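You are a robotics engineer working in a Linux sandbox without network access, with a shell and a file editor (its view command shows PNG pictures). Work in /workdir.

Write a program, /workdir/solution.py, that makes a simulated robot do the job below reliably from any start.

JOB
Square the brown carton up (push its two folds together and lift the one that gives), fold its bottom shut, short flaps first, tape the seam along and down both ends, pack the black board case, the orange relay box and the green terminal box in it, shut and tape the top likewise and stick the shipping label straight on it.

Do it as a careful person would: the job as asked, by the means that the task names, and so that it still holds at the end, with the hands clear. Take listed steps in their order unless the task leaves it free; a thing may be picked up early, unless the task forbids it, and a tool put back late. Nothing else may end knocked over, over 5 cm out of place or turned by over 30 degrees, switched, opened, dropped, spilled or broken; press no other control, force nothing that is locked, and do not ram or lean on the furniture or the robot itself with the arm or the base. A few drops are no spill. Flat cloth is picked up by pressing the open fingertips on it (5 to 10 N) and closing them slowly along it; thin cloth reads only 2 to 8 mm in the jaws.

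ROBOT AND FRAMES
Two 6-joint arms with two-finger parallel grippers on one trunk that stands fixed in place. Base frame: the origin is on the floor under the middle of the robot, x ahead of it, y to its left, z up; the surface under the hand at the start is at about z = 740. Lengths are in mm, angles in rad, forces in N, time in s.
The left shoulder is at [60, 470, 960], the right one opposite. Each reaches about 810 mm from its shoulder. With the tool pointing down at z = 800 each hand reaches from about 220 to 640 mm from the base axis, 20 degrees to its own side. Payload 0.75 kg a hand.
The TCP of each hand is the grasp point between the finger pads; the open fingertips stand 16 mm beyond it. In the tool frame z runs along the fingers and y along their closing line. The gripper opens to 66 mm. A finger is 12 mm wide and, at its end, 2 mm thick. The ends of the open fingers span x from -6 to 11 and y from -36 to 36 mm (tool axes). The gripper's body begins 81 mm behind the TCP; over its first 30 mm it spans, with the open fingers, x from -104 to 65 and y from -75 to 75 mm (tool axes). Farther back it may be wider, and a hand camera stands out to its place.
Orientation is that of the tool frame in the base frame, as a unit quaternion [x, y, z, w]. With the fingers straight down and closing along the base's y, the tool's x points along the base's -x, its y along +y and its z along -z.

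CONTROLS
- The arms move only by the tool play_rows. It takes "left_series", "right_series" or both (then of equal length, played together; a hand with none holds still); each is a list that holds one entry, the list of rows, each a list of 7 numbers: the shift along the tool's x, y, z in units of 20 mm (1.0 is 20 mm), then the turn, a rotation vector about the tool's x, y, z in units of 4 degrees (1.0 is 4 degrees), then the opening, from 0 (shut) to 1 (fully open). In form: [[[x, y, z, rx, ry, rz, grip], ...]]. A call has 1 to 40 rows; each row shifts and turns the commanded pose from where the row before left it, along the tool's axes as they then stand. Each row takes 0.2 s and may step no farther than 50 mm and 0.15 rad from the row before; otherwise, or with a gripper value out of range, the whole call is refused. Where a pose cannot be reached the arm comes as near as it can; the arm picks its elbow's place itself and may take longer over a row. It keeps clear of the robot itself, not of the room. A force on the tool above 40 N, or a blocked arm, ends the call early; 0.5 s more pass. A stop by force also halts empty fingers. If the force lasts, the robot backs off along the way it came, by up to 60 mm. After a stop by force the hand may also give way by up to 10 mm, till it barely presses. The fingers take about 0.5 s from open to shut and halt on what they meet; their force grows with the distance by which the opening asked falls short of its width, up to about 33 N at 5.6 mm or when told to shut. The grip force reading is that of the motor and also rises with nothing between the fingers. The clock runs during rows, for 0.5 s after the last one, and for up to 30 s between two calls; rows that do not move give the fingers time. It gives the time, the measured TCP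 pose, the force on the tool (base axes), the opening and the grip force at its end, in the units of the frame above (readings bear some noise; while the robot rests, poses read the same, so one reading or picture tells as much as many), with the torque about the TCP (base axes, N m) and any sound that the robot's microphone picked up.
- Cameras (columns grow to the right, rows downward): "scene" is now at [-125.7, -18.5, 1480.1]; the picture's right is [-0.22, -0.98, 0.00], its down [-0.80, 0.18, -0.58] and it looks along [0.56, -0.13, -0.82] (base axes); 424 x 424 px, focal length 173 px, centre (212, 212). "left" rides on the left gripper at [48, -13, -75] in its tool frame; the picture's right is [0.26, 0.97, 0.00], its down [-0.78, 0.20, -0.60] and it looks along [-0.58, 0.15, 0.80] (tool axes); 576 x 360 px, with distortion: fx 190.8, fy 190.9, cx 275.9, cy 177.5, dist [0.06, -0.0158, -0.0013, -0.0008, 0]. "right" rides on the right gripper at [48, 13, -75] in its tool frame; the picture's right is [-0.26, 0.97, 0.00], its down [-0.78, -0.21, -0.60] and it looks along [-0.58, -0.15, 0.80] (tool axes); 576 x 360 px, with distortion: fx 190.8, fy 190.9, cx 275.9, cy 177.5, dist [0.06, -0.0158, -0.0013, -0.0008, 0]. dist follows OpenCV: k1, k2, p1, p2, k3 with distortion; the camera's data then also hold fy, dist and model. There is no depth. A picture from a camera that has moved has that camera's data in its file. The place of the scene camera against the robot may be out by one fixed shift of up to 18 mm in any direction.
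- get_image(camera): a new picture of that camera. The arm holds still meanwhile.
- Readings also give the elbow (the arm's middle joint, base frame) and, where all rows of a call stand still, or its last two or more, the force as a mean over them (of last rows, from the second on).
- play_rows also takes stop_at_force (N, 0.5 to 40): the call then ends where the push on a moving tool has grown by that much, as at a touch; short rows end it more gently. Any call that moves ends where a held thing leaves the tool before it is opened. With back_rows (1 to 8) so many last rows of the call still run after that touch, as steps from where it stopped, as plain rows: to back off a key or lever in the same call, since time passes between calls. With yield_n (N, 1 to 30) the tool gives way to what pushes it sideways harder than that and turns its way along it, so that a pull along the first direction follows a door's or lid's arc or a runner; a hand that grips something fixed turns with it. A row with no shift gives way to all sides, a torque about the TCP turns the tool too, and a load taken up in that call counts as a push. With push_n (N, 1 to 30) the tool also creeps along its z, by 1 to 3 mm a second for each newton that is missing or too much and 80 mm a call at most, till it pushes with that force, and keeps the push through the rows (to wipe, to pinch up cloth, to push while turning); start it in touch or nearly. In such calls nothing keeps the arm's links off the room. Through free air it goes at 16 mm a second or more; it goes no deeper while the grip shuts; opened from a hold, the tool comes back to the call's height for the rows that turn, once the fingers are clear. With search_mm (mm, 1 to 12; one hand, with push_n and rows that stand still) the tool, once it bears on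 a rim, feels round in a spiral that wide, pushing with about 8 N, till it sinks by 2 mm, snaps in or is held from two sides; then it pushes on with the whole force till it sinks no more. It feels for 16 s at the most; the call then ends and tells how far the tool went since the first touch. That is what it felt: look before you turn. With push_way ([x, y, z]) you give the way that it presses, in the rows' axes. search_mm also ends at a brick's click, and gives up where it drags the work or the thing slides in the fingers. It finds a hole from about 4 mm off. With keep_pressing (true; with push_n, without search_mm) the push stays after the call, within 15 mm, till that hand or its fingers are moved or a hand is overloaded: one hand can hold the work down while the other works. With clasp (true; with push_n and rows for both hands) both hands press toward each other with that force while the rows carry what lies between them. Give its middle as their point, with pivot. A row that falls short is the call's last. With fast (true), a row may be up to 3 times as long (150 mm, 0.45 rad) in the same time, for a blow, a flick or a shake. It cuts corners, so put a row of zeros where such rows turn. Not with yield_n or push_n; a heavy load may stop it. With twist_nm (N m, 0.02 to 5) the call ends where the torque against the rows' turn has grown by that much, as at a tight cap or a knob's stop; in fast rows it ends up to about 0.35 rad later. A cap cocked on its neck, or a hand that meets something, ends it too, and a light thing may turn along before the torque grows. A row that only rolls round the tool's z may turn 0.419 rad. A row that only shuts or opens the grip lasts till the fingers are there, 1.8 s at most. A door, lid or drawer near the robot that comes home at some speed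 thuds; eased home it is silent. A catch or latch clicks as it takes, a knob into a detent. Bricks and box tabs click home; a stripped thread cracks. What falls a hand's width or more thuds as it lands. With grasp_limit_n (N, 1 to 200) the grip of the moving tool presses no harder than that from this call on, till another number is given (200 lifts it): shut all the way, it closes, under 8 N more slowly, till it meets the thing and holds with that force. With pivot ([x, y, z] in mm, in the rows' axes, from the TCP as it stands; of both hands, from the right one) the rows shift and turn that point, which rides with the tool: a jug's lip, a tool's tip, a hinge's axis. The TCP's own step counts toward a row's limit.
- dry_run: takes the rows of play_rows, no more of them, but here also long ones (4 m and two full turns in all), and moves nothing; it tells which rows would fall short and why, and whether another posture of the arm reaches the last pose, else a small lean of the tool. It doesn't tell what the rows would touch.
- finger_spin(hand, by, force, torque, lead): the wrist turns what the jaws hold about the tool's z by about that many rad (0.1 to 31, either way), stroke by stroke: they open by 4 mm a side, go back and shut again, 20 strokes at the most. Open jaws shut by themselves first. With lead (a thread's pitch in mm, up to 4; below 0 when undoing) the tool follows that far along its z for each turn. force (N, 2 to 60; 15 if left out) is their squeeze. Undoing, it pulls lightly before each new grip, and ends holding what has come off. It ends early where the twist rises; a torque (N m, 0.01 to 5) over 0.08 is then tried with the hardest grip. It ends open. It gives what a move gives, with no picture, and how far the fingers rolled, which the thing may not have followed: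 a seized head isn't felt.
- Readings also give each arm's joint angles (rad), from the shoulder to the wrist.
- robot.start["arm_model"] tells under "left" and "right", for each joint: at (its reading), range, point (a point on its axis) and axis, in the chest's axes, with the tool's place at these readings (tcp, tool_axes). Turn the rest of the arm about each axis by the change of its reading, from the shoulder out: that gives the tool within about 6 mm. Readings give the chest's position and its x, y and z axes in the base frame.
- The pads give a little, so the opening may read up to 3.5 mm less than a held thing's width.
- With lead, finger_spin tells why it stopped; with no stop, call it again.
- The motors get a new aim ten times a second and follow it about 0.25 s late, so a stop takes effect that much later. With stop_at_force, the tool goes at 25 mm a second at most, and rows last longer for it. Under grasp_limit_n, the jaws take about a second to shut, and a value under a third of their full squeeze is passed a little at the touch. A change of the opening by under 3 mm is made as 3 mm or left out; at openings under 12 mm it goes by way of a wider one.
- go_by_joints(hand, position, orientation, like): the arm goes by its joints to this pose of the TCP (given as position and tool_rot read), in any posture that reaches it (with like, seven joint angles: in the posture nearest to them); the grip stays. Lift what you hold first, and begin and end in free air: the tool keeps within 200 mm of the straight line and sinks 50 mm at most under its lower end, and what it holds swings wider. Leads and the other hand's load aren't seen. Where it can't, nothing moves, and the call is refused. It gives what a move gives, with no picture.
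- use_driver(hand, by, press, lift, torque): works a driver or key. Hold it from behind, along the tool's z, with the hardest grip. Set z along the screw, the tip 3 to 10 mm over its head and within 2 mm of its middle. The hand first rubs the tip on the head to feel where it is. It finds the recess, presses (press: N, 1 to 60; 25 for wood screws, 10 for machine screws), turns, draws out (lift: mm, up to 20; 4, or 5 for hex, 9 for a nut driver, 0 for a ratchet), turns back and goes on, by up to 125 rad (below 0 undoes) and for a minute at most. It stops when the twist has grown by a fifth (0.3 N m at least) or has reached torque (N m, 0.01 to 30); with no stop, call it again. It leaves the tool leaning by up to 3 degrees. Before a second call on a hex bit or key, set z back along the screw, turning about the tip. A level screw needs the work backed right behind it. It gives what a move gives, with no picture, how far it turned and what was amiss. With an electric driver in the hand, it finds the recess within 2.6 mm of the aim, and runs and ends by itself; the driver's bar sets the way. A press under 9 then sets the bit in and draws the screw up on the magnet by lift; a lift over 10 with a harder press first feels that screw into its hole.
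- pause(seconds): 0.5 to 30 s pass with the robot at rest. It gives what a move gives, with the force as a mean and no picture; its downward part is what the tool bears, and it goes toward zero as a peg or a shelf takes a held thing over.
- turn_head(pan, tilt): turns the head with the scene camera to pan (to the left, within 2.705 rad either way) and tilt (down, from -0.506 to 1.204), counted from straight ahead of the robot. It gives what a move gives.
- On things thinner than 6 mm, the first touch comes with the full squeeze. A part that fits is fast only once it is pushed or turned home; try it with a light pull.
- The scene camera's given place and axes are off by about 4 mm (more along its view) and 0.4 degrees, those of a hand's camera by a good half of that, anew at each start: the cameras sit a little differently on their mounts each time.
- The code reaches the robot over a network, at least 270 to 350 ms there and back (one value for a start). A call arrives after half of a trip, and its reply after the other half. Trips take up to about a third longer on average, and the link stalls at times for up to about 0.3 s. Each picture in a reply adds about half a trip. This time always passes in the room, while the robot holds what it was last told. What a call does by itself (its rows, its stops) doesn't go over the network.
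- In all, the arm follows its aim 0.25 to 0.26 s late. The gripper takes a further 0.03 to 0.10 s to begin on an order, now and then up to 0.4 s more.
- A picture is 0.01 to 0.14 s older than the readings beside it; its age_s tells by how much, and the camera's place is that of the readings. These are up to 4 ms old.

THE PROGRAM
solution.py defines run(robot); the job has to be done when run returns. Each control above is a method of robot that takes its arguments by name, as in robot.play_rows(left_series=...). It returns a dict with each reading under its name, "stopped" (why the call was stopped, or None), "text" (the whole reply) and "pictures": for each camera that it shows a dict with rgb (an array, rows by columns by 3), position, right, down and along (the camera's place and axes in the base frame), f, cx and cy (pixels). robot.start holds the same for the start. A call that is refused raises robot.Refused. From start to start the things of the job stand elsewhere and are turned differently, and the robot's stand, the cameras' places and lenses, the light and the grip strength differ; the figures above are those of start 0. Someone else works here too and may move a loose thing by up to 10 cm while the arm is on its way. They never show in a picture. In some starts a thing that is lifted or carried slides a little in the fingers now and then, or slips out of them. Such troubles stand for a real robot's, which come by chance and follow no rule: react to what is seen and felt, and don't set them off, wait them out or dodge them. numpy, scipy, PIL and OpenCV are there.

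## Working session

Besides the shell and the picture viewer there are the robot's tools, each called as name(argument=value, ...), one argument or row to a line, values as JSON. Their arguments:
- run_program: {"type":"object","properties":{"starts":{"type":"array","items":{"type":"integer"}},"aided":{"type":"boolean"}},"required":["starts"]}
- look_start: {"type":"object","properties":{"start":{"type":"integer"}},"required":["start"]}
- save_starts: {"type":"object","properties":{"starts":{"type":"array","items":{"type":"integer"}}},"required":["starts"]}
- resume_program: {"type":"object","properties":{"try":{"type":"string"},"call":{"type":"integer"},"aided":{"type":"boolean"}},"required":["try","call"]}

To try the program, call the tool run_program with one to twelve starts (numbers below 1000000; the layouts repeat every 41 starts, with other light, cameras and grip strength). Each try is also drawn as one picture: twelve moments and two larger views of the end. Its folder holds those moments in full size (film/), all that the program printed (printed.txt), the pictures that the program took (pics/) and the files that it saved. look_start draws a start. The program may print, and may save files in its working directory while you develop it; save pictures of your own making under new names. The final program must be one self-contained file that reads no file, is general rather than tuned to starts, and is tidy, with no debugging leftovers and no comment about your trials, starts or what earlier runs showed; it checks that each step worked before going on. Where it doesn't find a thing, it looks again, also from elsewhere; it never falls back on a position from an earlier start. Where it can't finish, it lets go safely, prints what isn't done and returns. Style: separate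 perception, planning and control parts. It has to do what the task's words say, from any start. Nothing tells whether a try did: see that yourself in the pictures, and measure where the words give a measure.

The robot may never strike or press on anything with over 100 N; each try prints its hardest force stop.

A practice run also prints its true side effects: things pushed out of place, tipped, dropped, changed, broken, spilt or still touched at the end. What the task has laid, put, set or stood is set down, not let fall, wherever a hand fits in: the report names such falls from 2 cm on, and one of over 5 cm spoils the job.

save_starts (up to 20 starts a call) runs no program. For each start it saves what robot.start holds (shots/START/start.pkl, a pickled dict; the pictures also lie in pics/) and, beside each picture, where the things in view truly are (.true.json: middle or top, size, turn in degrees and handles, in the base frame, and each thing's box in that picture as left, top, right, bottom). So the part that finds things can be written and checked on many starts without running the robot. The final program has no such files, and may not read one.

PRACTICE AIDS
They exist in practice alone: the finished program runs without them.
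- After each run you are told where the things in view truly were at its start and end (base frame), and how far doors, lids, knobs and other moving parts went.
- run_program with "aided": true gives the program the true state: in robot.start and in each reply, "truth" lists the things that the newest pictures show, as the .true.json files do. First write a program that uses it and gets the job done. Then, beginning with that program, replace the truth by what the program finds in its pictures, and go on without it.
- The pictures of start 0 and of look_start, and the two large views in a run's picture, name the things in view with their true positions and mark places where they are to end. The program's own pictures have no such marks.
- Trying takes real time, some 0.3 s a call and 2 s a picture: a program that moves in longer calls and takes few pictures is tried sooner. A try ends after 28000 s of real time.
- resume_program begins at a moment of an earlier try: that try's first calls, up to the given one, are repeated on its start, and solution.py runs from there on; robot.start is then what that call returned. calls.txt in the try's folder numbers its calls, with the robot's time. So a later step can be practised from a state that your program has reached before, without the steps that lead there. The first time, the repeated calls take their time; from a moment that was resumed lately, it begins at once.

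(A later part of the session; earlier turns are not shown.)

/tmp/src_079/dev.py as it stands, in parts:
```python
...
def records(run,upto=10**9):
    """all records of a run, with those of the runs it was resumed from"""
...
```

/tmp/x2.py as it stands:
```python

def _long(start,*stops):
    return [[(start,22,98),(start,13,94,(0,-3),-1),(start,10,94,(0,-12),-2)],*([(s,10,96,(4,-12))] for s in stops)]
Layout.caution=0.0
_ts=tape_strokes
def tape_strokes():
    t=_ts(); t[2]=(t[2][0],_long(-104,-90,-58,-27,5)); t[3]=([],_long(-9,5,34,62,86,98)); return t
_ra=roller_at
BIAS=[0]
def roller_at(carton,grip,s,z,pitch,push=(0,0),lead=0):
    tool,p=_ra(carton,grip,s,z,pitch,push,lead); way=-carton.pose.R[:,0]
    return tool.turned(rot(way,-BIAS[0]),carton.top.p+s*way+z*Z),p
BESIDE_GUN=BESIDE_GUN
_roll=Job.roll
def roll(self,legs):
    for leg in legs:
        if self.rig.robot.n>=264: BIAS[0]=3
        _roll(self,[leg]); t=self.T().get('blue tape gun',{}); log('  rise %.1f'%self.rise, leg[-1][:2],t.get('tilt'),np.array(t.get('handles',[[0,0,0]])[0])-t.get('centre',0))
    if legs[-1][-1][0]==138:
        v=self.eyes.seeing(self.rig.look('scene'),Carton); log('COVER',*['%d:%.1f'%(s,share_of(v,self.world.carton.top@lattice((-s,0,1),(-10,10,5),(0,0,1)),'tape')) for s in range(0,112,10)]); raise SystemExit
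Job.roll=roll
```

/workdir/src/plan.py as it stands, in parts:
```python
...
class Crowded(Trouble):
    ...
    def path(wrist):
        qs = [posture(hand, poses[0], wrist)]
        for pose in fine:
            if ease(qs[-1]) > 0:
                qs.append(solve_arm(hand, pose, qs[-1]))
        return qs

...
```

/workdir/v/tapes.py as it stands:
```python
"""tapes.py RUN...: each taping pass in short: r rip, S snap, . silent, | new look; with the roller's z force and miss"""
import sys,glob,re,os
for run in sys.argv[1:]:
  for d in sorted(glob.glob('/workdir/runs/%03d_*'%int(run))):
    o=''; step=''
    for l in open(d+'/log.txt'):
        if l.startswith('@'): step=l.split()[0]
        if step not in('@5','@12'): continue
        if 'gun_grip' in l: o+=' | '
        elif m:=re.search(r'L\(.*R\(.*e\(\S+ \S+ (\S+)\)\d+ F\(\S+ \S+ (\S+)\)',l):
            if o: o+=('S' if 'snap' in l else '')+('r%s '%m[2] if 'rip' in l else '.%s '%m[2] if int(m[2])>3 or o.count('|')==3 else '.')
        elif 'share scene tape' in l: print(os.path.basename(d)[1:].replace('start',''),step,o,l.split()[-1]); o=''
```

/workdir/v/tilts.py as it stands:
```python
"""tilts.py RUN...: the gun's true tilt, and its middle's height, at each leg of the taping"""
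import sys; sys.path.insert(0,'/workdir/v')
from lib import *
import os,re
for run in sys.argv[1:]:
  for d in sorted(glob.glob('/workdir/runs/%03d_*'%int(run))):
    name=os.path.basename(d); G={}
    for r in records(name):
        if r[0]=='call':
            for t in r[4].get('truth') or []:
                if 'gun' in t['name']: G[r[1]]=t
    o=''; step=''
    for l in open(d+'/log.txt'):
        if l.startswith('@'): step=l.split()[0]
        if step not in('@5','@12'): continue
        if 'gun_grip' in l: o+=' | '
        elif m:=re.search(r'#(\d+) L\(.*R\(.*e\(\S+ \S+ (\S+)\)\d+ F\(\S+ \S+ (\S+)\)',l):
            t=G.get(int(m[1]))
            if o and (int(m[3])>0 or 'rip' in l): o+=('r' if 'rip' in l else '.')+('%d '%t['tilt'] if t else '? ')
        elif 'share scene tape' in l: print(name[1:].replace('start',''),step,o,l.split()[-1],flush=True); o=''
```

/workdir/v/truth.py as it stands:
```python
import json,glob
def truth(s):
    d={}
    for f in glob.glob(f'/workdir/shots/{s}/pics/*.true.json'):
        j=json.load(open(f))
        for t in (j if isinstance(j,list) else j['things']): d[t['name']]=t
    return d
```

View /workdir/v/a.png

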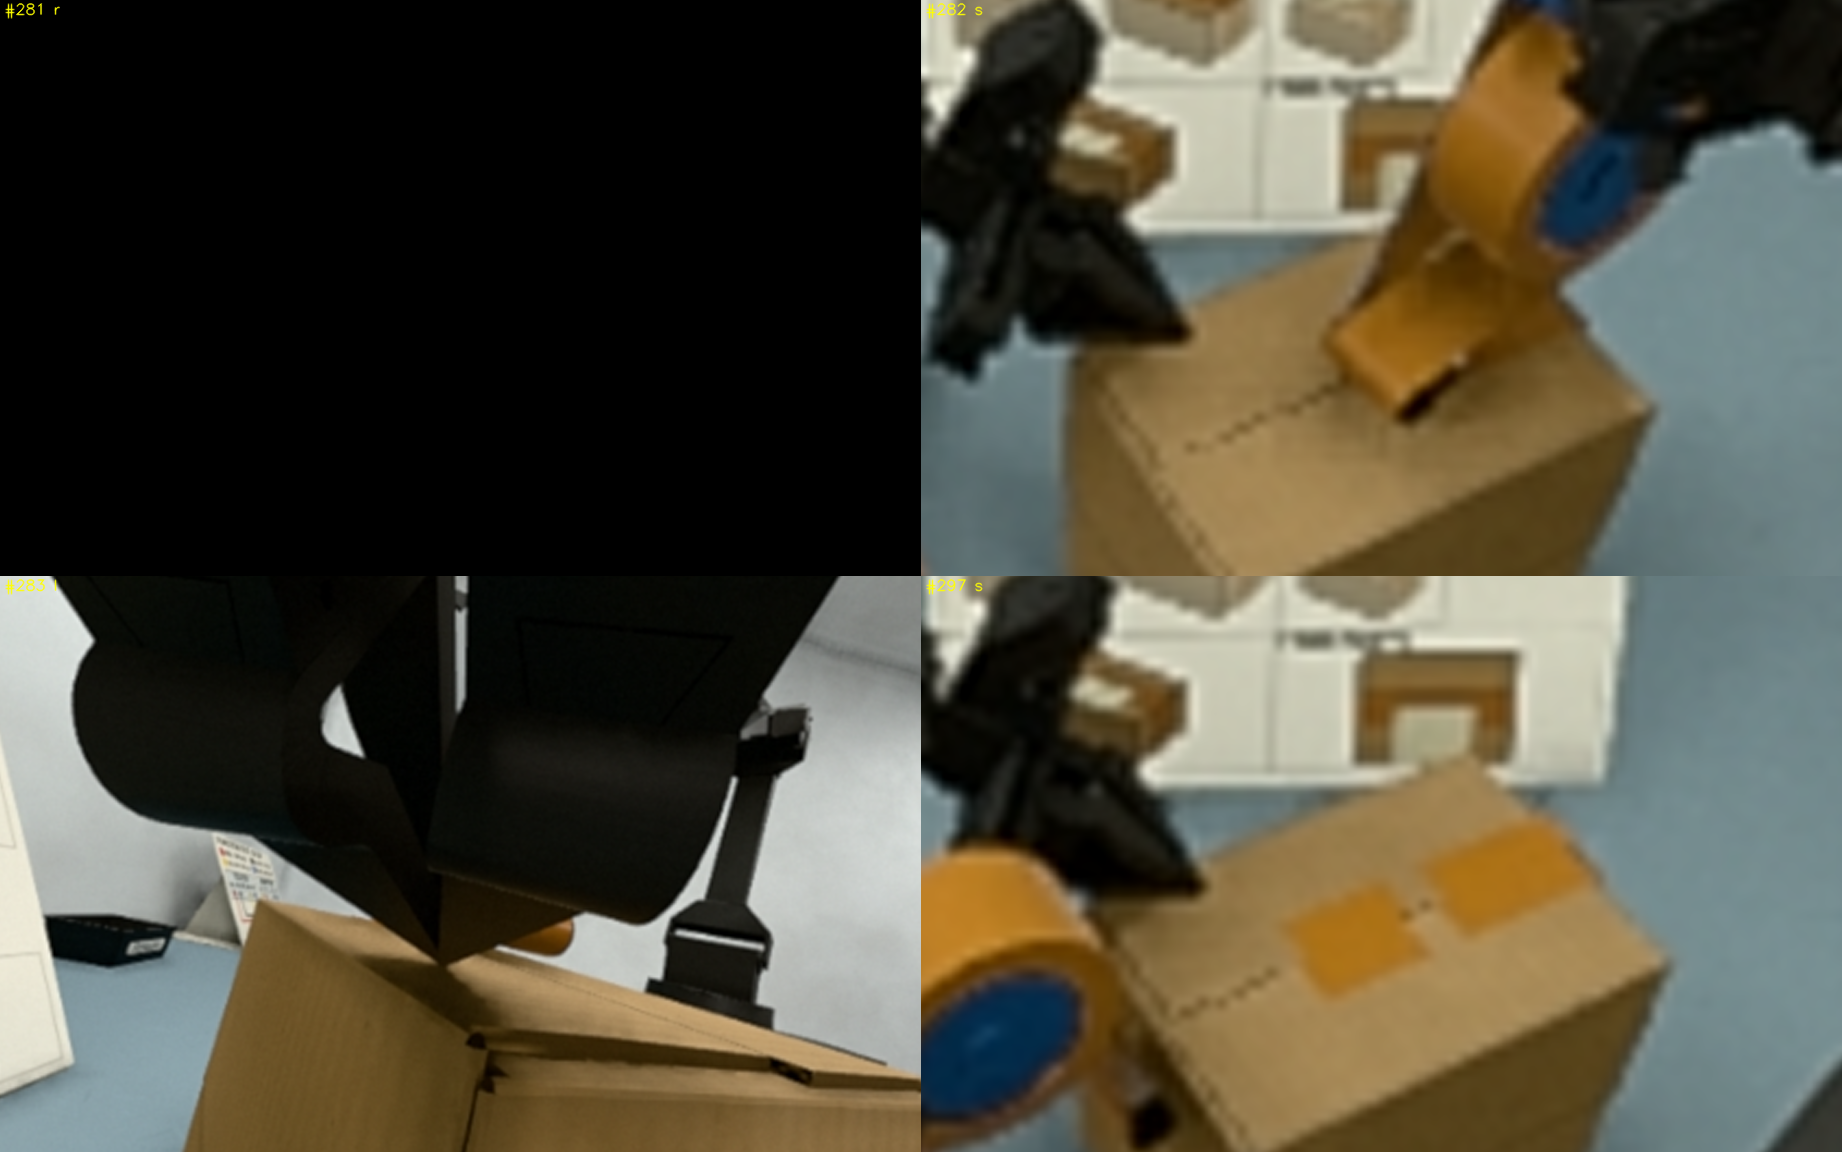

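```bash
cd /workdir && cat v/seamend.py; cat v/lib.py; python3 v/tapes.py 79 | cut -c1-170; python3 - <<'E'
import sys; sys.path.insert(0,'v')
from lib import *
for r in records('083_start19'):
    if r[0]=='call' and r[1]==267:
        for t in r[4]['truth']:
            if 'gun' in t['name'] or 'tape' in t['name'] or t['name']=='brown carton': print(t)
E
```

```text
import sys; sys.path.insert(0,'/workdir/v')
from lib import *
import os
for run in sys.argv[1:]:
  for d in sorted(glob.glob('/workdir/runs/%03d_*'%int(run))):
    name=os.path.basename(d); last=None
    for r in records(name):
        if r[0]=='start': start0=r[2]
        if r[0]=='call' and r[2]=='get_image' and r[3]['camera']=='scene': last=r[4]['pictures']['scene']
        if r[0]=='eye' and r[2]=='carton':
            job=Job(types.SimpleNamespace(start=start0)); restore(job,r[6]); W=job.world
            if W.loads.get('right',(0,))[0] is not GUN: continue
            roller=W.carton.top.inv()@(job.right.target@W.loads['right'][1].inv()@ROLLER)
            if roller[0]>-125: continue
            v=job.eyes.seeing(View(last,job.rig.mounts['scene'],None,job.rig.gains['scene']),Carton)
            print(name,r[1],'bu' if W.carton.stance==BOTTOM_UP else 'up',*['%d:%s'%(s,'%.1f'%share_of(v,W.carton.top@lattice((-s,0,1),(-10,10,5),(0,0,1)),'tape')) for s in range(60,112,5)],flush=True)
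import sys; sys.path.insert(0,'/workdir/v')
from truth import truth
import pickle,glob,time,types
for _f in open('/workdir/src/ORDER').read().split()+['dev']: exec(compile(open('/workdir/src/%s.py'%_f).read(),_f,'exec'))
def save(im,n='/workdir/v/a.png'): cv2.imwrite(n,im[:,:,::-1])
def start(s): return pickle.load(open(f'/workdir/shots/{s}/start.pkl','rb'))
def overlay(v,painted,k=1.5,reach=4,spacing=6.):
    k=k*(3 if v.camera=='scene' else 1); im=cv2.resize(v.rgb.clip(0,255).astype(np.uint8),None,fx=k,fy=k,interpolation=cv2.INTER_CUBIC); px=lambda u:tuple(int(round(x)) for x in (u+.5)*k-.5)
    pts=[]
    for paint in painted:
        o=Outline(painted,paint,v.pose.p,v.hidden,spacing)
        if not len(o.points): continue
        pts.append(o.points)
        for u in v.project(o.points[(o.points-v.pose.p)@v.pose.R[:,2]>10]): cv2.circle(im,px(u),1,(255,0,0),-1)
        if len(PAINTS[paint])>1:
            uv,_,f,_=find_edges(v,v.pose,o,reach)
            for u in uv[f]: cv2.circle(im,px(u),1,(0,255,0),-1)
    if v.camera=='scene':
        k0=k/3; W,H=int(576*k0),int(360*k0); c=px(v.project(np.vstack(pts).mean(0))) if pts else (W,H); x=int(np.clip(c[0]-W//2,0,im.shape[1]-W)); y=int(np.clip(c[1]-H//2,0,im.shape[0]-H)); im=im[y:y+H,x:x+W]
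    return np.ascontiguousarray(im)
def tile(ims,cols,name='/workdir/v/a.png'):
    H=min(i.shape[0] for i in ims); W=min(i.shape[1] for i in ims); ims=[i[:H,:W] for i in ims]
    while len(ims)%cols: ims.append(0*ims[0])
    save(np.vstack([np.hstack(ims[i:i+cols]) for i in range(0,len(ims),cols)]),name)
def looks(run,names=None,calls=None):
    """for each recorded look: (n, name, job as it was before, args, kwargs, truth); the job's robot replays the pictures"""
    pics={}
    for r in records(run):
        if r[0]=='start': start0=r[2]
        if r[0]=='call' and r[2]=='get_image': pics[r[1]]=r[2:]; pics.pop(r[1]-45,None)
        if r[0]=='eye' and (names is None or r[2] in names) and (calls is None or r[1] in calls):
            _,n,name,n0,args,before,after,view=r; a,k=loads(args); tap=Tap(None,start0,pics,n0-view); job=Job(tap); restore(job,before)
            if view: a[0]=job.rig.look(a[0])
            job.after=loads(after)[2]
            yield n,name,job,a,k,{t['name']:t for t in (pics[n][2].get('truth') or [])} if n in pics else {}
__all__=[k for k in list(globals()) if not k.startswith('__')]
79_13 @5  | .r12 r3 r5 .. | .r-2 r2 ... | .-10 Sr8 r6 r6 r6 r3 r5 r5 r4 .7 .-5 .-2  | .r-5 r-2 .S.. 1.0
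79_13 @12  | .r10 r5 r1 .. | .r1 r3 Sr3 .. | .-13 Sr11 r8 r2 r6 r10 .9 .8 S.6 .0 .-7  | .r15 .18 .16 .15 .10 .14 S.. | .r-9 .Sr0 Sr-9 . 0.57
79_13 @12  | .r11 r6 r2 .. | .r1 Sr3 ... | .-12 Sr10 r5 r2 r2 r8 r7 .7 .5 .7 .-2 S.-1  | .r-8 Sr-2 r2 S.. 0.76
79_14 @5  | .r10 r4 r3 .. | .r-4 r2 ... | .-11 Sr10 r7 r1 r3 r4 r4 .2 .4 .4 .-4 .-1  | .Sr-7 r1 r-5 S.. 0.86
79_14 @5  | .r8 r3 r4 .. | .r-1 r1 ... | .-11 Sr8 r7 r3 r4 r6 r3 r4 r3 .5 .-5 .-2  | .r-5 r-4 r-6 S.. 1.0
79_14 @12  | .r12 r4 r2 .. | .r-0 r3 Sr3 .. | .-13 Sr8 r7 r-1 r5 r5 r6 r9 r3 .7 .-3 .-1  | .r-8 r2 Sr2 Sr-8 . 1.0
79_15 @5  | .r10 r6 r5 .. | .r-6 r1 ... | .-8 Sr9 r6 r2 r9 r7 r7 r6 r5 .6 .-4 .-2  | .r-8 .r1 S.. 1.0
79_15 @12  | .r14 r8 r5 .. | .r-0 r2 Sr3 .. | .-13 Sr10 r8 r7 r7 r6 r6 r6 r7 .8 .-3 .-0  | .r-8 r-2 Sr-9 S.. 1.0
79_19 @5  | .r11 r4 r4 .. | .r-5 r2 ... | .-12 Sr6 r7 r5 r8 r6 r6 .8 .7 .-0 S.-4 .-2  | .r-9 r0 .S.. 0.76
79_19 @5  | .r11 r5 r4 .. | .r-8 r1 ... | .-13 r6 r7 r2 r8 r5 .4 .5 .6 .7 S.-6  | .r11 r10 .7 .8 .8 .9 S.. | .r-8 r2 r2 S.. 0.76
79_20 @5  | .r10 r8 r4 .. | .r-7 r1 ... | .-10 Sr9 r7 r8 r3 r5 r4 r4 r6 .0 .-4 .-2  | .r-7 r-2 r-8 S.. 1.0
79_20 @12  | .r11 r7 r1 .. | .r-3 r3 Sr2 .. | .-13 Sr10 r10 r5 r3 r8 r9 r9 r9 r9 .-2 .0  | .r-8 r1 Sr2 S.. 1.0
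79_25 @5  | .r10 r4 r4 .. | .r-3 r1 ... | .-7 Sr8 r9 r2 r6 r7 r5 r6 r5 .4 .-5 .-2  | .r-8 r2 r-1 S.. 1.0
79_25 @12  | .r14 r6 r3 .. | .r1 r2 Sr2 .. | .-14 Sr10 r8 r2 r5 r7 r7 r4 .6 .5 .-2 .1  | .Sr-9 r1 Sr1 Sr-8 . 0.86
79_25 @12  | .r7 r6 r1 .. | .r3 r3 Sr3 .. | .-14 Sr8 r8 r1 r6 r8 r7 r5 r6 .8 .-2 .-0  | .r-10 r2 Sr1 S.. 1.0
79_26 @5  | .r9 r4 r5 .. | .r-4 r1 ... | .-11 Sr10 r7 r9 r8 r4 r5 r5 r5 .8 .-6 .-2  | .r-6 r-1 r-7 S.. 1.0
79_26 @12  | .r9 r7 r1 .. | .r1 r2 Sr2 .. | .-13 Sr7 r9 r7 r2 r7 r6 r8 r5 .8 .-2 .1  | .r-8 r1 Sr0 S.. 1.0
79_27 @5  | .r12 r5 r6 .. | .r-7 r2 ... | .-12 Sr11 r8 r2 r2 r6 r5 r5 r5 .0 .-4 .-2  | .r-7 r1 r0 S.. 1.0
79_3 @5  | .r9 r4 r4 .. | .r1 r2 ... | .-10 r11 r6 r2 r1 r1 r2 r6 r4 .6 .-5 .-3  | .r-7 r-7 .S.. 1.0
79_31 @5  | .r10 r5 r5 .. | .r-4 r2 ... | .-11 Sr10 r5 r2 r6 r6 r5 r6 r6 .5 .-5 .-2  | .r-7 .r-7 S.. 1.0
79_31 @12  | .r10 r6 r0 .. | .r2 r3 Sr4 .. | .-13 Sr10 r8 r11 r5 r8 r6 r7 r6 .9 .-2 .1  | .r-8 r4 Sr-1 S.. 1.0
79_36 @5  | .r11 r6 r4 .. | .r-4 r2 ... | .-12 Sr7 r4 r9 r4 r6 r7 r5 r7 .8 .-3 .-2  | .r-8 r2 .S.. 1.0
79_36 @12  | .r12 r7 r1 .. | .r-1 r4 Sr4 .. | .-15 Sr-0 r2 .1 .-1 .2 .2  | .r14 r7 r3 .. | .r2 r3 Sr3 .. | .Sr8 r7 r9 r7 r9 .7 .6 .6 .8 . | .r13 r10 .7 .7 .11 S... | .r-1
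79_36 @12  | .r14 r7 r4 .. | .r1 r3 Sr2 .. | .-13 Sr9 r9 r8 r2 r4 .7 .6 .5 .7 .-9  | .r9 r9 r7 r10 .10 .10 .. | .Sr-9 r1 Sr2 S.. 0.86
79_38 @5  | .r9 r4 r2 .. | .r-5 r2 ... | .-11 Sr7 r5 r10 r2 r7 r5 r4 r4 .6 .-4 .-2  | .r-6 r-6 .S.. 1.0
79_38 @12  | .r10 r7 r1 .. | .r1 Sr2 r3 .. | .-12 Sr7 r7 r10 r7 r8 .10 r8 r12 .12 .-2 .0  | .r-9 r-2 Sr-9 S.. 1.0
{'name': 'brown carton', 'centre': [317.0, -208.0, 864.0], 'size': [220.0, 96.0, 4.0], 'yaw': -65.0, 'tilt': 90, 'foot_top_z': [816.0, 912.0]}
{'name': 'blue tape gun', 'centre': [426.0, -282.0, 1052.0], 'size': [307.0, 125.0, 58.0], 'yaw': 120.0, 'tilt': 90, 'foot_top_z': [888.0, 1215.0], 'handles': [[428.0, -286.0, 1147.0]]}
```

```bash
cd /workdir && grep -n "closely tape\|gun_grip" runs/079_start19/log.txt | head -20; ls runs/079_start19; ls runs/079_start19/film; python3 v/tilts.py 79 2>/dev/null | cut -c1-190 | sed -E 's/^([^|]*)\|[^|]*\|[^|]*\|/\1/'
```

```text
260:*212 closely tape(467 -632 12) err(-9 -4 -1)  f0.73 
276:*226 closely tape(458 -657 -9) err(-14 -1 -1)  f0.76 
289:*237 gun_grip (5 -1 -8)(-2 -4 0)  f0.57 
302:*248 gun_grip (2 0 -7)(-0 -2 -0)  f0.62 
315:*259 gun_grip (2 -1 -7)(-2 -4 -2)  f0.55 
343:*284 gun_grip (2 0 -9)(-1 2 -1)  f0.64 
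399:*331 closely tape(458 -658 -7) err(-14 -2 -1)  f0.77 
413:*343 gun_grip (1 -1 -6)(-2 -1 -0)  f0.58 
426:*354 gun_grip (-0 0 -3)(-0 2 0)  f0.65 
441:*367 gun_grip (-0 -1 -3)(-0 0 -2)  f0.55 
469:*392 gun_grip (-3 -0 -5)(1 2 0)  f0.62 
485:*406 gun_grip (0 0 -5)(2 8 -0)  f0.74 
calls.pkl
calls.txt
film
film.png
log.txt
pics
printed.txt
solution.py
00_0s.png
01_543s.png
02_780s.png
03_958s.png
04_1172s.png
05_1225s.png
06_1279s.png
07_1428s.png
08_1492s.png
09_1528s.png
10_1551s.png
11_1580s.png
79_13 @5   r90 r89 r88 r88 r88 r88 r88 r88 .88  | r90 r90  1.0
79_13 @12   r89 r89 r88 r88 r86 .85 .84 .85  | .90 r86 .87 .86 .85 .84 .82 .81  | r87 .87 r86 r89  0.57
79_13 @12   r89 r89 r88 r88 r86 r85 .85 .85 .85  | r90 r89 r89  0.76
79_14 @5   r90 r89 r89 r89 r89 r88 .89 .88 .87  | r88 r88 r88  0.86
79_14 @5   r90 r89 r89 r89 r89 r89 r89 r89 .88  | r89 r89 r88  1.0
79_14 @12   r90 r89 r89 r90 r89 r89 r88 r88 .88  | r89 r89 r89 r92  1.0
79_15 @5   r90 r90 r89 r89 r88 r87 r87 r87 .87  | r92 .92 r92  1.0
79_15 @12   r88 r88 r88 r88 r88 r88 r88 r88 .88  | r93 r93 r93  1.0
79_19 @5   r90 r90 r89 r89 r88 r87 .87 .87  | r91 r91  0.76
79_19 @5   r91 r90 r89 r89 r88 .88 .87 .87 .87  | .89 r88 r88 .88 .88 .87 .87  | r84 r85 r85  0.76
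79_20 @5   r90 r89 r89 r89 r89 r89 r89 r89  | r92 r92 r92  1.0
79_20 @12   r89 r88 r88 r88 r87 r86 r86 r86 r86  | r91 r90 r91  1.0
79_25 @5   r89 r89 r89 r88 r88 r87 r87 r88 .88  | r91 r92 r91  1.0
79_25 @12   r89 r88 r88 r88 r87 r86 r85 .85 .85 .90  | r91 r91 r91 r90  0.86
79_25 @12   r90 r89 r89 r88 r88 r87 r87 r87 .87  | r91 r91 r91  1.0
79_26 @5   r89 r89 r89 r89 r89 r89 r89 r89 .88  | r92 r92 r92  1.0
79_26 @12   r89 r89 r88 r88 r88 r88 r88 r88 .88 .91  | r90 r90 r90  1.0
79_27 @5   r90 r89 r90 r90 r89 r88 r88 r88  | r87 r86 r86  1.0
79_3 @5   r91 r89 r90 r90 r90 r89 r88 r89 .88  | r89 r89  1.0
79_31 @5   r90 r89 r89 r89 r88 r87 r87 r87 .87  | r91 r91  1.0
79_31 @12   r89 r88 r88 r88 r88 r88 r88 r88 .88 .91  | r89 r89 r89  1.0
79_36 @5   r90 r89 r88 r88 r88 r87 r87 r87 .86  | r90 r90  1.0
79_36 @12   r89 r89 .90 .91 .89  | r89 r87 r87 .94  | r94 r94 r94  | r91 r90 r89 r88 r87 .87 .87 .86 .86  | r89 r89 .89 .87 .86 .85  | r88 r87 r87  0.67
79_36 @12   r90 r89 r88 r88 r87 .86 .85 .85 .85  | .90 r89 r88 r87 r86 .86 .85 .88  | r90 r90 r90  0.86
79_38 @5   r89 r89 r88 r87 r87 r86 r86 r86 .86  | r90 r90  1.0
79_38 @12   r90 r89 r89 r89 r90 .89 r89 r88 .89  | r91 r91 r91  1.0
```

```bash
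cd /workdir && python3 /tmp/mkx.py P=112 P0=104 B=0 D=4 && ./mk 79_19 5 264 exp=/tmp/x2.py
```

```text
resume 079_start19 call 264
11:19:51 2862 lines
```

resume_program(
  try="079_start19",
  call=264,
  aided=true,
)

```text
start 19: the program ran to its end; ended at 706 s after 18 calls; force stops 0; side effects: sp carton back bottom is still touched; sp gun is still touched; picture: runs/084_start19/film.png
truly, at the start (base frame, mm): black board case middle [364.0, 158.0, 753.0], turned -99.0 degrees; brown carton inside top [472.0, -198.0, 818.0], turned -94.0 degrees; orange relay box middle [331.0, -16.0, 757.0], turned -43.0 degrees; green terminal box middle [493.0, -19.0, 755.0], turned 78.0 degrees; shipping label middle [533.0, 107.0, 815.0], turned -62.0 degrees; brown carton back bottom flap middle [418.0, -345.0, 751.0], turned to 0.0 degrees (shut 90.0, open 0.0); brown carton back wall middle [504.0, -351.0, 751.0], turned to 178.0 degrees (shut 90.0, open 0.0); brown carton front bottom flap middle [427.0, -195.0, 742.0], turned to 0.0 degrees (shut 90.0, open 0.0); brown carton left bottom flap middle [434.0, -161.0, 748.0], turned to 0.0 degrees (shut 90.0, open 0.0); brown carton back top flap middle [590.0, -356.0, 751.0], turned to 0.0 degrees (shut 90.0, open 0.0); brown carton left wall middle [516.0, -166.0, 748.0], turned to 2.0 degrees (shut 90.0, open 0.0); brown carton front top flap middle [600.0, -207.0, 742.0], turned to 0.0 degrees (shut 90.0, open 0.0); brown carton left top flap middle [598.0, -171.0, 748.0], turned to 0.0 degrees (shut 90.0, open 0.0); blue tape gun middle [476.0, -628.0, 769.0], turned 13.0 degrees; label feeder middle [556.0, 120.0, 777.0], turned -62.0 degrees; carton leaflet middle [760.0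, -196.0, 873.0], turned -93.0 degrees
truly, at the end (base frame, mm): brown carton middle [313.0, -197.0, 864.0], turned -65.0 degrees; black board case middle [364.0, 158.0, 753.0], turned -99.0 degrees; brown carton inside top [383.0, -165.0, 906.0], turned -65.0 degrees; green terminal box middle [309.0, -412.0, 755.0], turned 91.0 degrees; shipping label middle [533.0, 107.0, 815.0], turned -62.0 degrees; brown carton left bottom flap middle [352.0, -101.0, 908.0], turned to 90.0 degrees (shut 90.0, open 0.0); brown carton back bottom flap middle [420.0, -154.0, 912.0], turned to 90.3 degrees (shut 90.0, open 0.0); blue tape gun middle [276.0, 49.0, 996.0], turned -67.0 degrees; brown carton back wall middle [455.0, -138.0, 864.0], turned to 92.3 degrees (shut 90.0, open 0.0); brown carton left wall middle [338.0, -66.0, 864.0], turned to 87.7 degrees (shut 90.0, open 0.0); brown carton front bottom flap middle [348.0, -181.0, 912.0], turned to 90.2 degrees (shut 90.0, open 0.0); brown carton left top flap middle [337.0, -66.0, 781.0], turned to 0.0 degrees (shut 90.0, open 0.0); brown carton front top flap middle [312.0, -198.0, 778.0], turned to -1.2 degrees (shut 90.0, open 0.0); label feeder middle [556.0, 120.0, 777.0], turned -62.0 degrees; carton leaflet middle [760.0, -196.0, 873.0], turned -93.0 degrees
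truly, parts that move: brown carton back bottom flap turns from 90 (shut) to 0 (open) degrees: 0 at the start, 0 to 90.3 on the way, 90.3 at the end; brown carton back wall turns from 90 (shut) to 0 (open) degrees: 178 at the start, 92.3 to 178 on the way, 92.3 at the end; brown carton front bottom flap turns from 90 (shut) to 0 (open) degrees: 0 at the start, 0 to 90.3 on the way, 90.2 at the end; brown carton left bottom flap turns from 90 (shut) to 0 (open) degrees: 0 at the start, 0 to 90 on the way, 90 at the end; brown carton back top flap turns from 90 (shut) to 0 (open) degrees: 0 at the start, 0 to 0 on the way, 0 at the end; brown carton left wall turns from 90 (shut) to 0 (open) degrees: 2 at the start, 2 to 87.7 on the way, 87.7 at the end; brown carton front top flap turns from 90 (shut) to 0 (open) degrees: 0 at the start, -4.6 to 0 on the way, -1.2 at the end; brown carton left top flap turns from 90 (shut) to 0 (open) degrees: 0 at the start, 0 to 0 on the way, 0 at the end
```

```bash
cd /workdir && v/xl 265
```

```text
/workdir/runs/084_start19 11:22:24
!#265 R(476 -343 1104) e(2 -3 -4)4 F(1 -1 7) g19.5 heard: snap, rip 
  rise -2.7 (-104, 10) 90 [  7. -13.  94.]
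#266 R(481 -355 1094) e(3 -5 2)1 F(6 -4 11) g19.5 
  rise -1.5 (-90, 10) 90 [ 11. -21.  92.]
!#267 R(466 -328 1095) e(2 -7 2)1 F(10 -5 5) g19.2 heard: rip, rip 
  rise -0.4 (-58, 10) 90 [ 12. -20.  92.]
!#268 R(454 -300 1095) e(3 -7 1)1 F(9 -3 7) g19.2 FT=-3 heard: rip 
  rise 0.4 (-27, 10) 90 [ 11. -20.  92.]
!#269 R(442 -271 1095) e(4 -8 -1)1 F(1 -9 5) g19.2 |carton (319 -207 864) y-65 t90 heard: rip 
  rise -0.1 (5, 10) 90 [ 11. -20.  92.]
!#270 L(330 -84 981) e(-2 0 -2)1 |carton (312 -199 864) y-65 t90 heard: rip 
#271 scene 
*271 carton bu (379 -172 -65) a87 (90 90 90 90) err(-4 -2 0 -0) a88  f0.94 
!#276 R(427 -235 1094) e(5 -6 -1)1 F(-1 -10 5) g19.2 |carton (317 -197 864) y-65 t90 heard: rip 
  rise -0.7 (34, 10) 89 [ 12. -20.  92.]
!#277 R(417 -209 1094) e(6 -6 -0)1 F(1 -10 6) g19.2 heard: rip 
  rise -0.8 (62, 10) 90 [ 11. -20.  92.]
!#278 R(407 -187 1094) e(6 -6 -0)1 F(0 -9 6) g19.2 heard: rip 
  rise -0.8 (86, 10) 90 [ 11. -21.  92.]
!#279 R(403 -178 1093) e(7 -8 -1)2 F(2 -9 5) g19.2 heard: rip 
  rise -1.8 (98, 10) 90 [ 11. -21.  92.]
#280 R(307 21 1105) e(42 -95 101)37 F(0 -12 -5) g19.2 |carton (313 -197 864) y-65 t90 
#281 R(265 113 1008) e(-0 -3 3)3 F(-0 -12 -1) g19.2 
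  rise 0.0 (138, -13) 88 [-37.  84.  27.]
#282 scene 
COVER 0:1.0 10:1.0 20:1.0 30:1.0 40:1.0 50:1.0 60:1.0 70:1.0 80:1.0 90:nan 100:nan 110:nan
! exit 
@end (#282, 705 s, cpu 8)
```

```bash
cd /workdir && python3 /tmp/mkx.py P=119 P0=108 B=0 D=6 && ./mk 79_19 5 264 exp=/tmp/x2.py
```

```text
resume 079_start19 call 264
11:22:39 2862 lines
```

resume_program(
  try="079_start19",
  call=264,
  aided=true,
)

```text
start 19: the program ran to its end; ended at 712 s after 21 calls; force stops 0; side effects: sp carton back bottom is still touched; sp gun is still touched; picture: runs/085_start19/film.png
truly, at the start (base frame, mm): black board case middle [364.0, 158.0, 753.0], turned -99.0 degrees; brown carton inside top [472.0, -198.0, 818.0], turned -94.0 degrees; orange relay box middle [331.0, -16.0, 757.0], turned -43.0 degrees; green terminal box middle [493.0, -19.0, 755.0], turned 78.0 degrees; shipping label middle [533.0, 107.0, 815.0], turned -62.0 degrees; brown carton back bottom flap middle [418.0, -345.0, 751.0], turned to 0.0 degrees (shut 90.0, open 0.0); brown carton back wall middle [504.0, -351.0, 751.0], turned to 178.0 degrees (shut 90.0, open 0.0); brown carton front bottom flap middle [427.0, -195.0, 742.0], turned to 0.0 degrees (shut 90.0, open 0.0); brown carton left bottom flap middle [434.0, -161.0, 748.0], turned to 0.0 degrees (shut 90.0, open 0.0); brown carton back top flap middle [590.0, -356.0, 751.0], turned to 0.0 degrees (shut 90.0, open 0.0); brown carton left wall middle [516.0, -166.0, 748.0], turned to 2.0 degrees (shut 90.0, open 0.0); brown carton front top flap middle [600.0, -207.0, 742.0], turned to 0.0 degrees (shut 90.0, open 0.0); brown carton left top flap middle [598.0, -171.0, 748.0], turned to 0.0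 degrees (shut 90.0, open 0.0); blue tape gun middle [476.0, -628.0, 769.0], turned 13.0 degrees; label feeder middle [556.0, 120.0, 777.0], turned -62.0 degrees; carton leaflet middle [760.0, -196.0, 873.0], turned -93.0 degrees
truly, at the end (base frame, mm): brown carton middle [310.0, -200.0, 864.0], turned -65.0 degrees; black board case middle [364.0, 158.0, 753.0], turned -99.0 degrees; brown carton inside top [380.0, -168.0, 906.0], turned -65.0 degrees; green terminal box middle [309.0, -412.0, 755.0], turned 91.0 degrees; shipping label middle [533.0, 107.0, 815.0], turned -62.0 degrees; brown carton left bottom flap middle [349.0, -104.0, 908.0], turned to 90.0 degrees (shut 90.0, open 0.0); brown carton back bottom flap middle [417.0, -157.0, 912.0], turned to 90.3 degrees (shut 90.0, open 0.0); blue tape gun middle [275.0, 48.0, 996.0], turned -67.0 degrees; brown carton back wall middle [452.0, -141.0, 864.0], turned to 92.3 degrees (shut 90.0, open 0.0); brown carton left wall middle [335.0, -69.0, 864.0], turned to 87.7 degrees (shut 90.0, open 0.0); brown carton front bottom flap middle [345.0, -184.0, 912.0], turned to 90.2 degrees (shut 90.0, open 0.0); brown carton left top flap middle [335.0, -69.0, 781.0], turned to 0.0 degrees (shut 90.0, open 0.0); brown carton front top flap middle [310.0, -200.0, 778.0], turned to -0.4 degrees (shut 90.0, open 0.0); label feeder middle [556.0, 120.0, 777.0], turned -62.0 degrees; carton leaflet middle [760.0, -196.0, 873.0], turned -93.0 degrees
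truly, parts that move: brown carton back bottom flap turns from 90 (shut) to 0 (open) degrees: 0 at the start, 0 to 90.3 on the way, 90.3 at the end; brown carton back wall turns from 90 (shut) to 0 (open) degrees: 178 at the start, 92.3 to 178 on the way, 92.3 at the end; brown carton front bottom flap turns from 90 (shut) to 0 (open) degrees: 0 at the start, 0 to 90.3 on the way, 90.2 at the end; brown carton left bottom flap turns from 90 (shut) to 0 (open) degrees: 0 at the start, 0 to 90 on the way, 90 at the end; brown carton back top flap turns from 90 (shut) to 0 (open) degrees: 0 at the start, 0 to 0 on the way, 0 at the end; brown carton left wall turns from 90 (shut) to 0 (open) degrees: 2 at the start, 2 to 87.7 on the way, 87.7 at the end; brown carton front top flap turns from 90 (shut) to 0 (open) degrees: 0 at the start, -3.2 to 0 on the way, -0.4 at the end; brown carton left top flap turns from 90 (shut) to 0 (open) degrees: 0 at the start, 0 to 0 on the way, 0 at the end
```

```bash
cd /workdir && v/xl 265;  python3 /tmp/mkx.py P=108 P0=104 B=0 D=6 && ./mk 79_19 5 264 exp=/tmp/x2.py
```

```text
/workdir/runs/085_start19 11:25:19
!#265 R(482 -356 1099) e(3 -5 -3)4 F(3 -1 8) g19.2 heard: snap, rip 
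  rise -2.1 (-104, 10) 90 [  9. -18.  93.]
!#266 R(487 -364 1075) e(0 3 -4)2 F(4 -4 10) g19.2 heard: rip 
  rise -4.7 (-90, 10) 90 [ 19. -32.  88.]
!#267 R(473 -340 1074) e(0 -1 -2)2 F(9 -4 5) g19.2 heard: rip 
  rise -5.9 (-58, 10) 90 [ 19. -33.  87.]
!#268 R(460 -313 1074) e(0 -2 -0)2 F(8 -3 6) g19.2 FT=-3 heard: rip 
  rise -6.3 (-27, 10) 90 [ 18. -32.  87.]
!#269 R(446 -283 1074) e(0 -1 -1)2 F(9 -4 2) g19.2 heard: rip 
  rise -6.8 (5, 10) 90 [ 18. -32.  87.]
#271 scene 
*271 carton bu (377 -174 -65) a87 (90 90 90 90) err(-4 -2 0 -0) a88  f0.94 
!#276 L(406 -86 957) e(1 -2 -2)0 heard: rip 
!#279 R(431 -250 1072) e(2 -1 -3)2 F(-2 -11 5) g19.5 heard: rip 
  rise -8.6 (34, 10) 88 [ 21. -33.  87.]
!#280 R(420 -225 1072) e(3 -1 -1)2 F(1 -9 7) g19.5 heard: rip 
  rise -9.0 (62, 10) 89 [ 21. -33.  86.]
!#281 R(411 -207 1071) e(3 -5 -1)3 F(2 -10 6) g19.5 heard: rip 
  rise -9.0 (86, 10) 89 [ 20. -34.  86.]
!#282 R(406 -194 1072) e(3 -4 0)3 F(0 -11 6) g19.5 |carton (310 -198 865) y-65 t90 heard: rip 
  rise -9.0 (98, 10) 89 [ 20. -34.  86.]
#283 R(317 -5 1117) e(54 -120 113)44 F(-2 -11 -5) g19.2 
#284 R(265 112 1007) e(1 -2 3)3 F(0 -15 -2) g19.2 
  rise 0.0 (138, -13) 88 [-36.  84.  27.]
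#285 scene 
COVER 0:1.0 10:1.0 20:1.0 30:1.0 40:1.0 50:1.0 60:1.0 70:1.0 80:1.0 90:nan 100:nan 110:nan
! exit 
@end (#285, 711 s, cpu 8)
resume 079_start19 call 264
11:25:19 2862 lines
```

resume_program(
  try="079_start19",
  call=264,
  aided=true,
)

```text
start 19: the program ran to its end; ended at 705 s after 18 calls; force stops 0; side effects: sp carton back bottom is still touched; sp gun is still touched; picture: runs/086_start19/film.png
truly, at the start (base frame, mm): black board case middle [364.0, 158.0, 753.0], turned -99.0 degrees; brown carton inside top [472.0, -198.0, 818.0], turned -94.0 degrees; orange relay box middle [331.0, -16.0, 757.0], turned -43.0 degrees; green terminal box middle [493.0, -19.0, 755.0], turned 78.0 degrees; shipping label middle [533.0, 107.0, 815.0], turned -62.0 degrees; brown carton back bottom flap middle [418.0, -345.0, 751.0], turned to 0.0 degrees (shut 90.0, open 0.0); brown carton back wall middle [504.0, -351.0, 751.0], turned to 178.0 degrees (shut 90.0, open 0.0); brown carton front bottom flap middle [427.0, -195.0, 742.0], turned to 0.0 degrees (shut 90.0, open 0.0); brown carton left bottom flap middle [434.0, -161.0, 748.0], turned to 0.0 degrees (shut 90.0, open 0.0); brown carton back top flap middle [590.0, -356.0, 751.0], turned to 0.0 degrees (shut 90.0, open 0.0); brown carton left wall middle [516.0, -166.0, 748.0], turned to 2.0 degrees (shut 90.0, open 0.0); brown carton front top flap middle [600.0, -207.0, 742.0], turned to 0.0 degrees (shut 90.0, open 0.0); brown carton left top flap middle [598.0, -171.0, 748.0], turned to 0.0 degrees (shut 90.0, open 0.0); blue tape gun middle [476.0, -628.0, 769.0], turned 13.0 degrees; label feeder middle [556.0, 120.0, 777.0], turned -62.0 degrees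; carton leaflet middle [760.0, -196.0, 873.0], turned -93.0 degrees
truly, at the end (base frame, mm): brown carton middle [311.0, -199.0, 864.0], turned -65.0 degrees; black board case middle [364.0, 158.0, 753.0], turned -99.0 degrees; brown carton inside top [381.0, -167.0, 906.0], turned -65.0 degrees; green terminal box middle [309.0, -412.0, 755.0], turned 91.0 degrees; shipping label middle [533.0, 107.0, 815.0], turned -62.0 degrees; brown carton left bottom flap middle [350.0, -104.0, 908.0], turned to 90.0 degrees (shut 90.0, open 0.0); brown carton back bottom flap middle [419.0, -156.0, 912.0], turned to 90.3 degrees (shut 90.0, open 0.0); blue tape gun middle [276.0, 50.0, 997.0], turned -68.0 degrees; brown carton back wall middle [453.0, -140.0, 864.0], turned to 92.3 degrees (shut 90.0, open 0.0); brown carton left wall middle [336.0, -68.0, 864.0], turned to 87.7 degrees (shut 90.0, open 0.0); brown carton front bottom flap middle [346.0, -183.0, 912.0], turned to 90.2 degrees (shut 90.0, open 0.0); brown carton left top flap middle [336.0, -68.0, 781.0], turned to 0.0 degrees (shut 90.0, open 0.0); brown carton front top flap middle [311.0, -200.0, 778.0], turned to -0.1 degrees (shut 90.0, open 0.0); label feeder middle [556.0, 120.0, 777.0], turned -62.0 degrees; carton leaflet middle [760.0, -196.0, 873.0], turned -93.0 degrees
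truly, parts that move: brown carton back bottom flap turns from 90 (shut) to 0 (open) degrees: 0 at the start, 0 to 90.3 on the way, 90.3 at the end; brown carton back wall turns from 90 (shut) to 0 (open) degrees: 178 at the start, 92.3 to 178 on the way, 92.3 at the end; brown carton front bottom flap turns from 90 (shut) to 0 (open) degrees: 0 at the start, 0 to 90.3 on the way, 90.2 at the end; brown carton left bottom flap turns from 90 (shut) to 0 (open) degrees: 0 at the start, 0 to 90 on the way, 90 at the end; brown carton back top flap turns from 90 (shut) to 0 (open) degrees: 0 at the start, 0 to 0 on the way, 0 at the end; brown carton left wall turns from 90 (shut) to 0 (open) degrees: 2 at the start, 2 to 87.7 on the way, 87.7 at the end; brown carton front top flap turns from 90 (shut) to 0 (open) degrees: 0 at the start, -3.7 to 0 on the way, -0.1 at the end; brown carton left top flap turns from 90 (shut) to 0 (open) degrees: 0 at the start, 0 to 0 on the way, 0 at the end
```

```bash
cd /workdir && v/xl 265; python3 v/show.py 079_start19 2 1.6 212 226 z330 @470,-640,769 2>/dev/null
```

```text
/workdir/runs/086_start19 11:27:41
!#265 R(475 -342 1104) e(2 -2 -4)4 F(1 0 8) g19.5 heard: snap, rip 
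  rise -2.5 (-104, 10) 90 [  7. -12.  94.]
!#266 R(474 -338 1098) e(1 0 -1)1 F(5 -5 11) g19.5 heard: rip 
  rise -3.2 (-90, 10) 90 [ 10. -18.  93.]
!#267 R(458 -307 1099) e(-1 3 0)1 F(9 -2 4) g19.5 heard: rip 
  rise -3.0 (-58, 10) 90 [ 10. -16.  94.]
!#268 R(444 -278 1099) e(-2 4 -0)1 F(6 -1 3) g19.5 heard: rip 
  rise -3.1 (-27, 10) 90 [ 10. -16.  93.]
!#269 R(434 -253 1099) e(1 -1 1)0 F(-1 -9 8) g19.2 FT=-4 heard: rip 
  rise -2.6 (5, 10) 89 [ 10. -15.  93.]
#271 scene 
*271 carton bu (379 -172 -66) a87 (90 90 90 90) err(-5 -3 0 -0) a88  f0.95 
!#276 R(420 -221 1101) e(3 -3 1)1 F(-0 -12 7) g19.2 heard: rip 
  rise -1.5 (34, 10) 89 [ 10. -14.  93.]
!#277 R(409 -195 1101) e(3 -3 1)1 F(0 -9 5) g19.2 heard: rip 
  rise -0.8 (62, 10) 88 [ 10. -13.  94.]
!#278 R(399 -172 1101) e(3 -1 -0)1 F(2 -10 6) g19.2 heard: rip 
  rise -0.9 (86, 10) 88 [  9. -13.  93.]
!#279 R(394 -163 1102) e(3 -3 1)1 F(2 -10 5) g19.2 heard: rip 
  rise -0.3 (98, 10) 88 [ 10. -13.  93.]
#280 R(301 34 1097) e(35 -82 92)32 F(-1 -12 -5) g19.2 
#281 R(267 113 1008) e(1 -3 4)3 F(1 -15 -1) g19.2 
  rise 0.0 (138, -13) 88 [-34.  85.  27.]
#282 scene 
COVER 0:1.0 10:1.0 20:1.0 30:1.0 40:1.0 50:1.0 60:1.0 70:1.0 80:1.0 90:nan 100:nan 110:nan
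! exit 
@end (#282, 704 s, cpu 8)
[212, 226]
```

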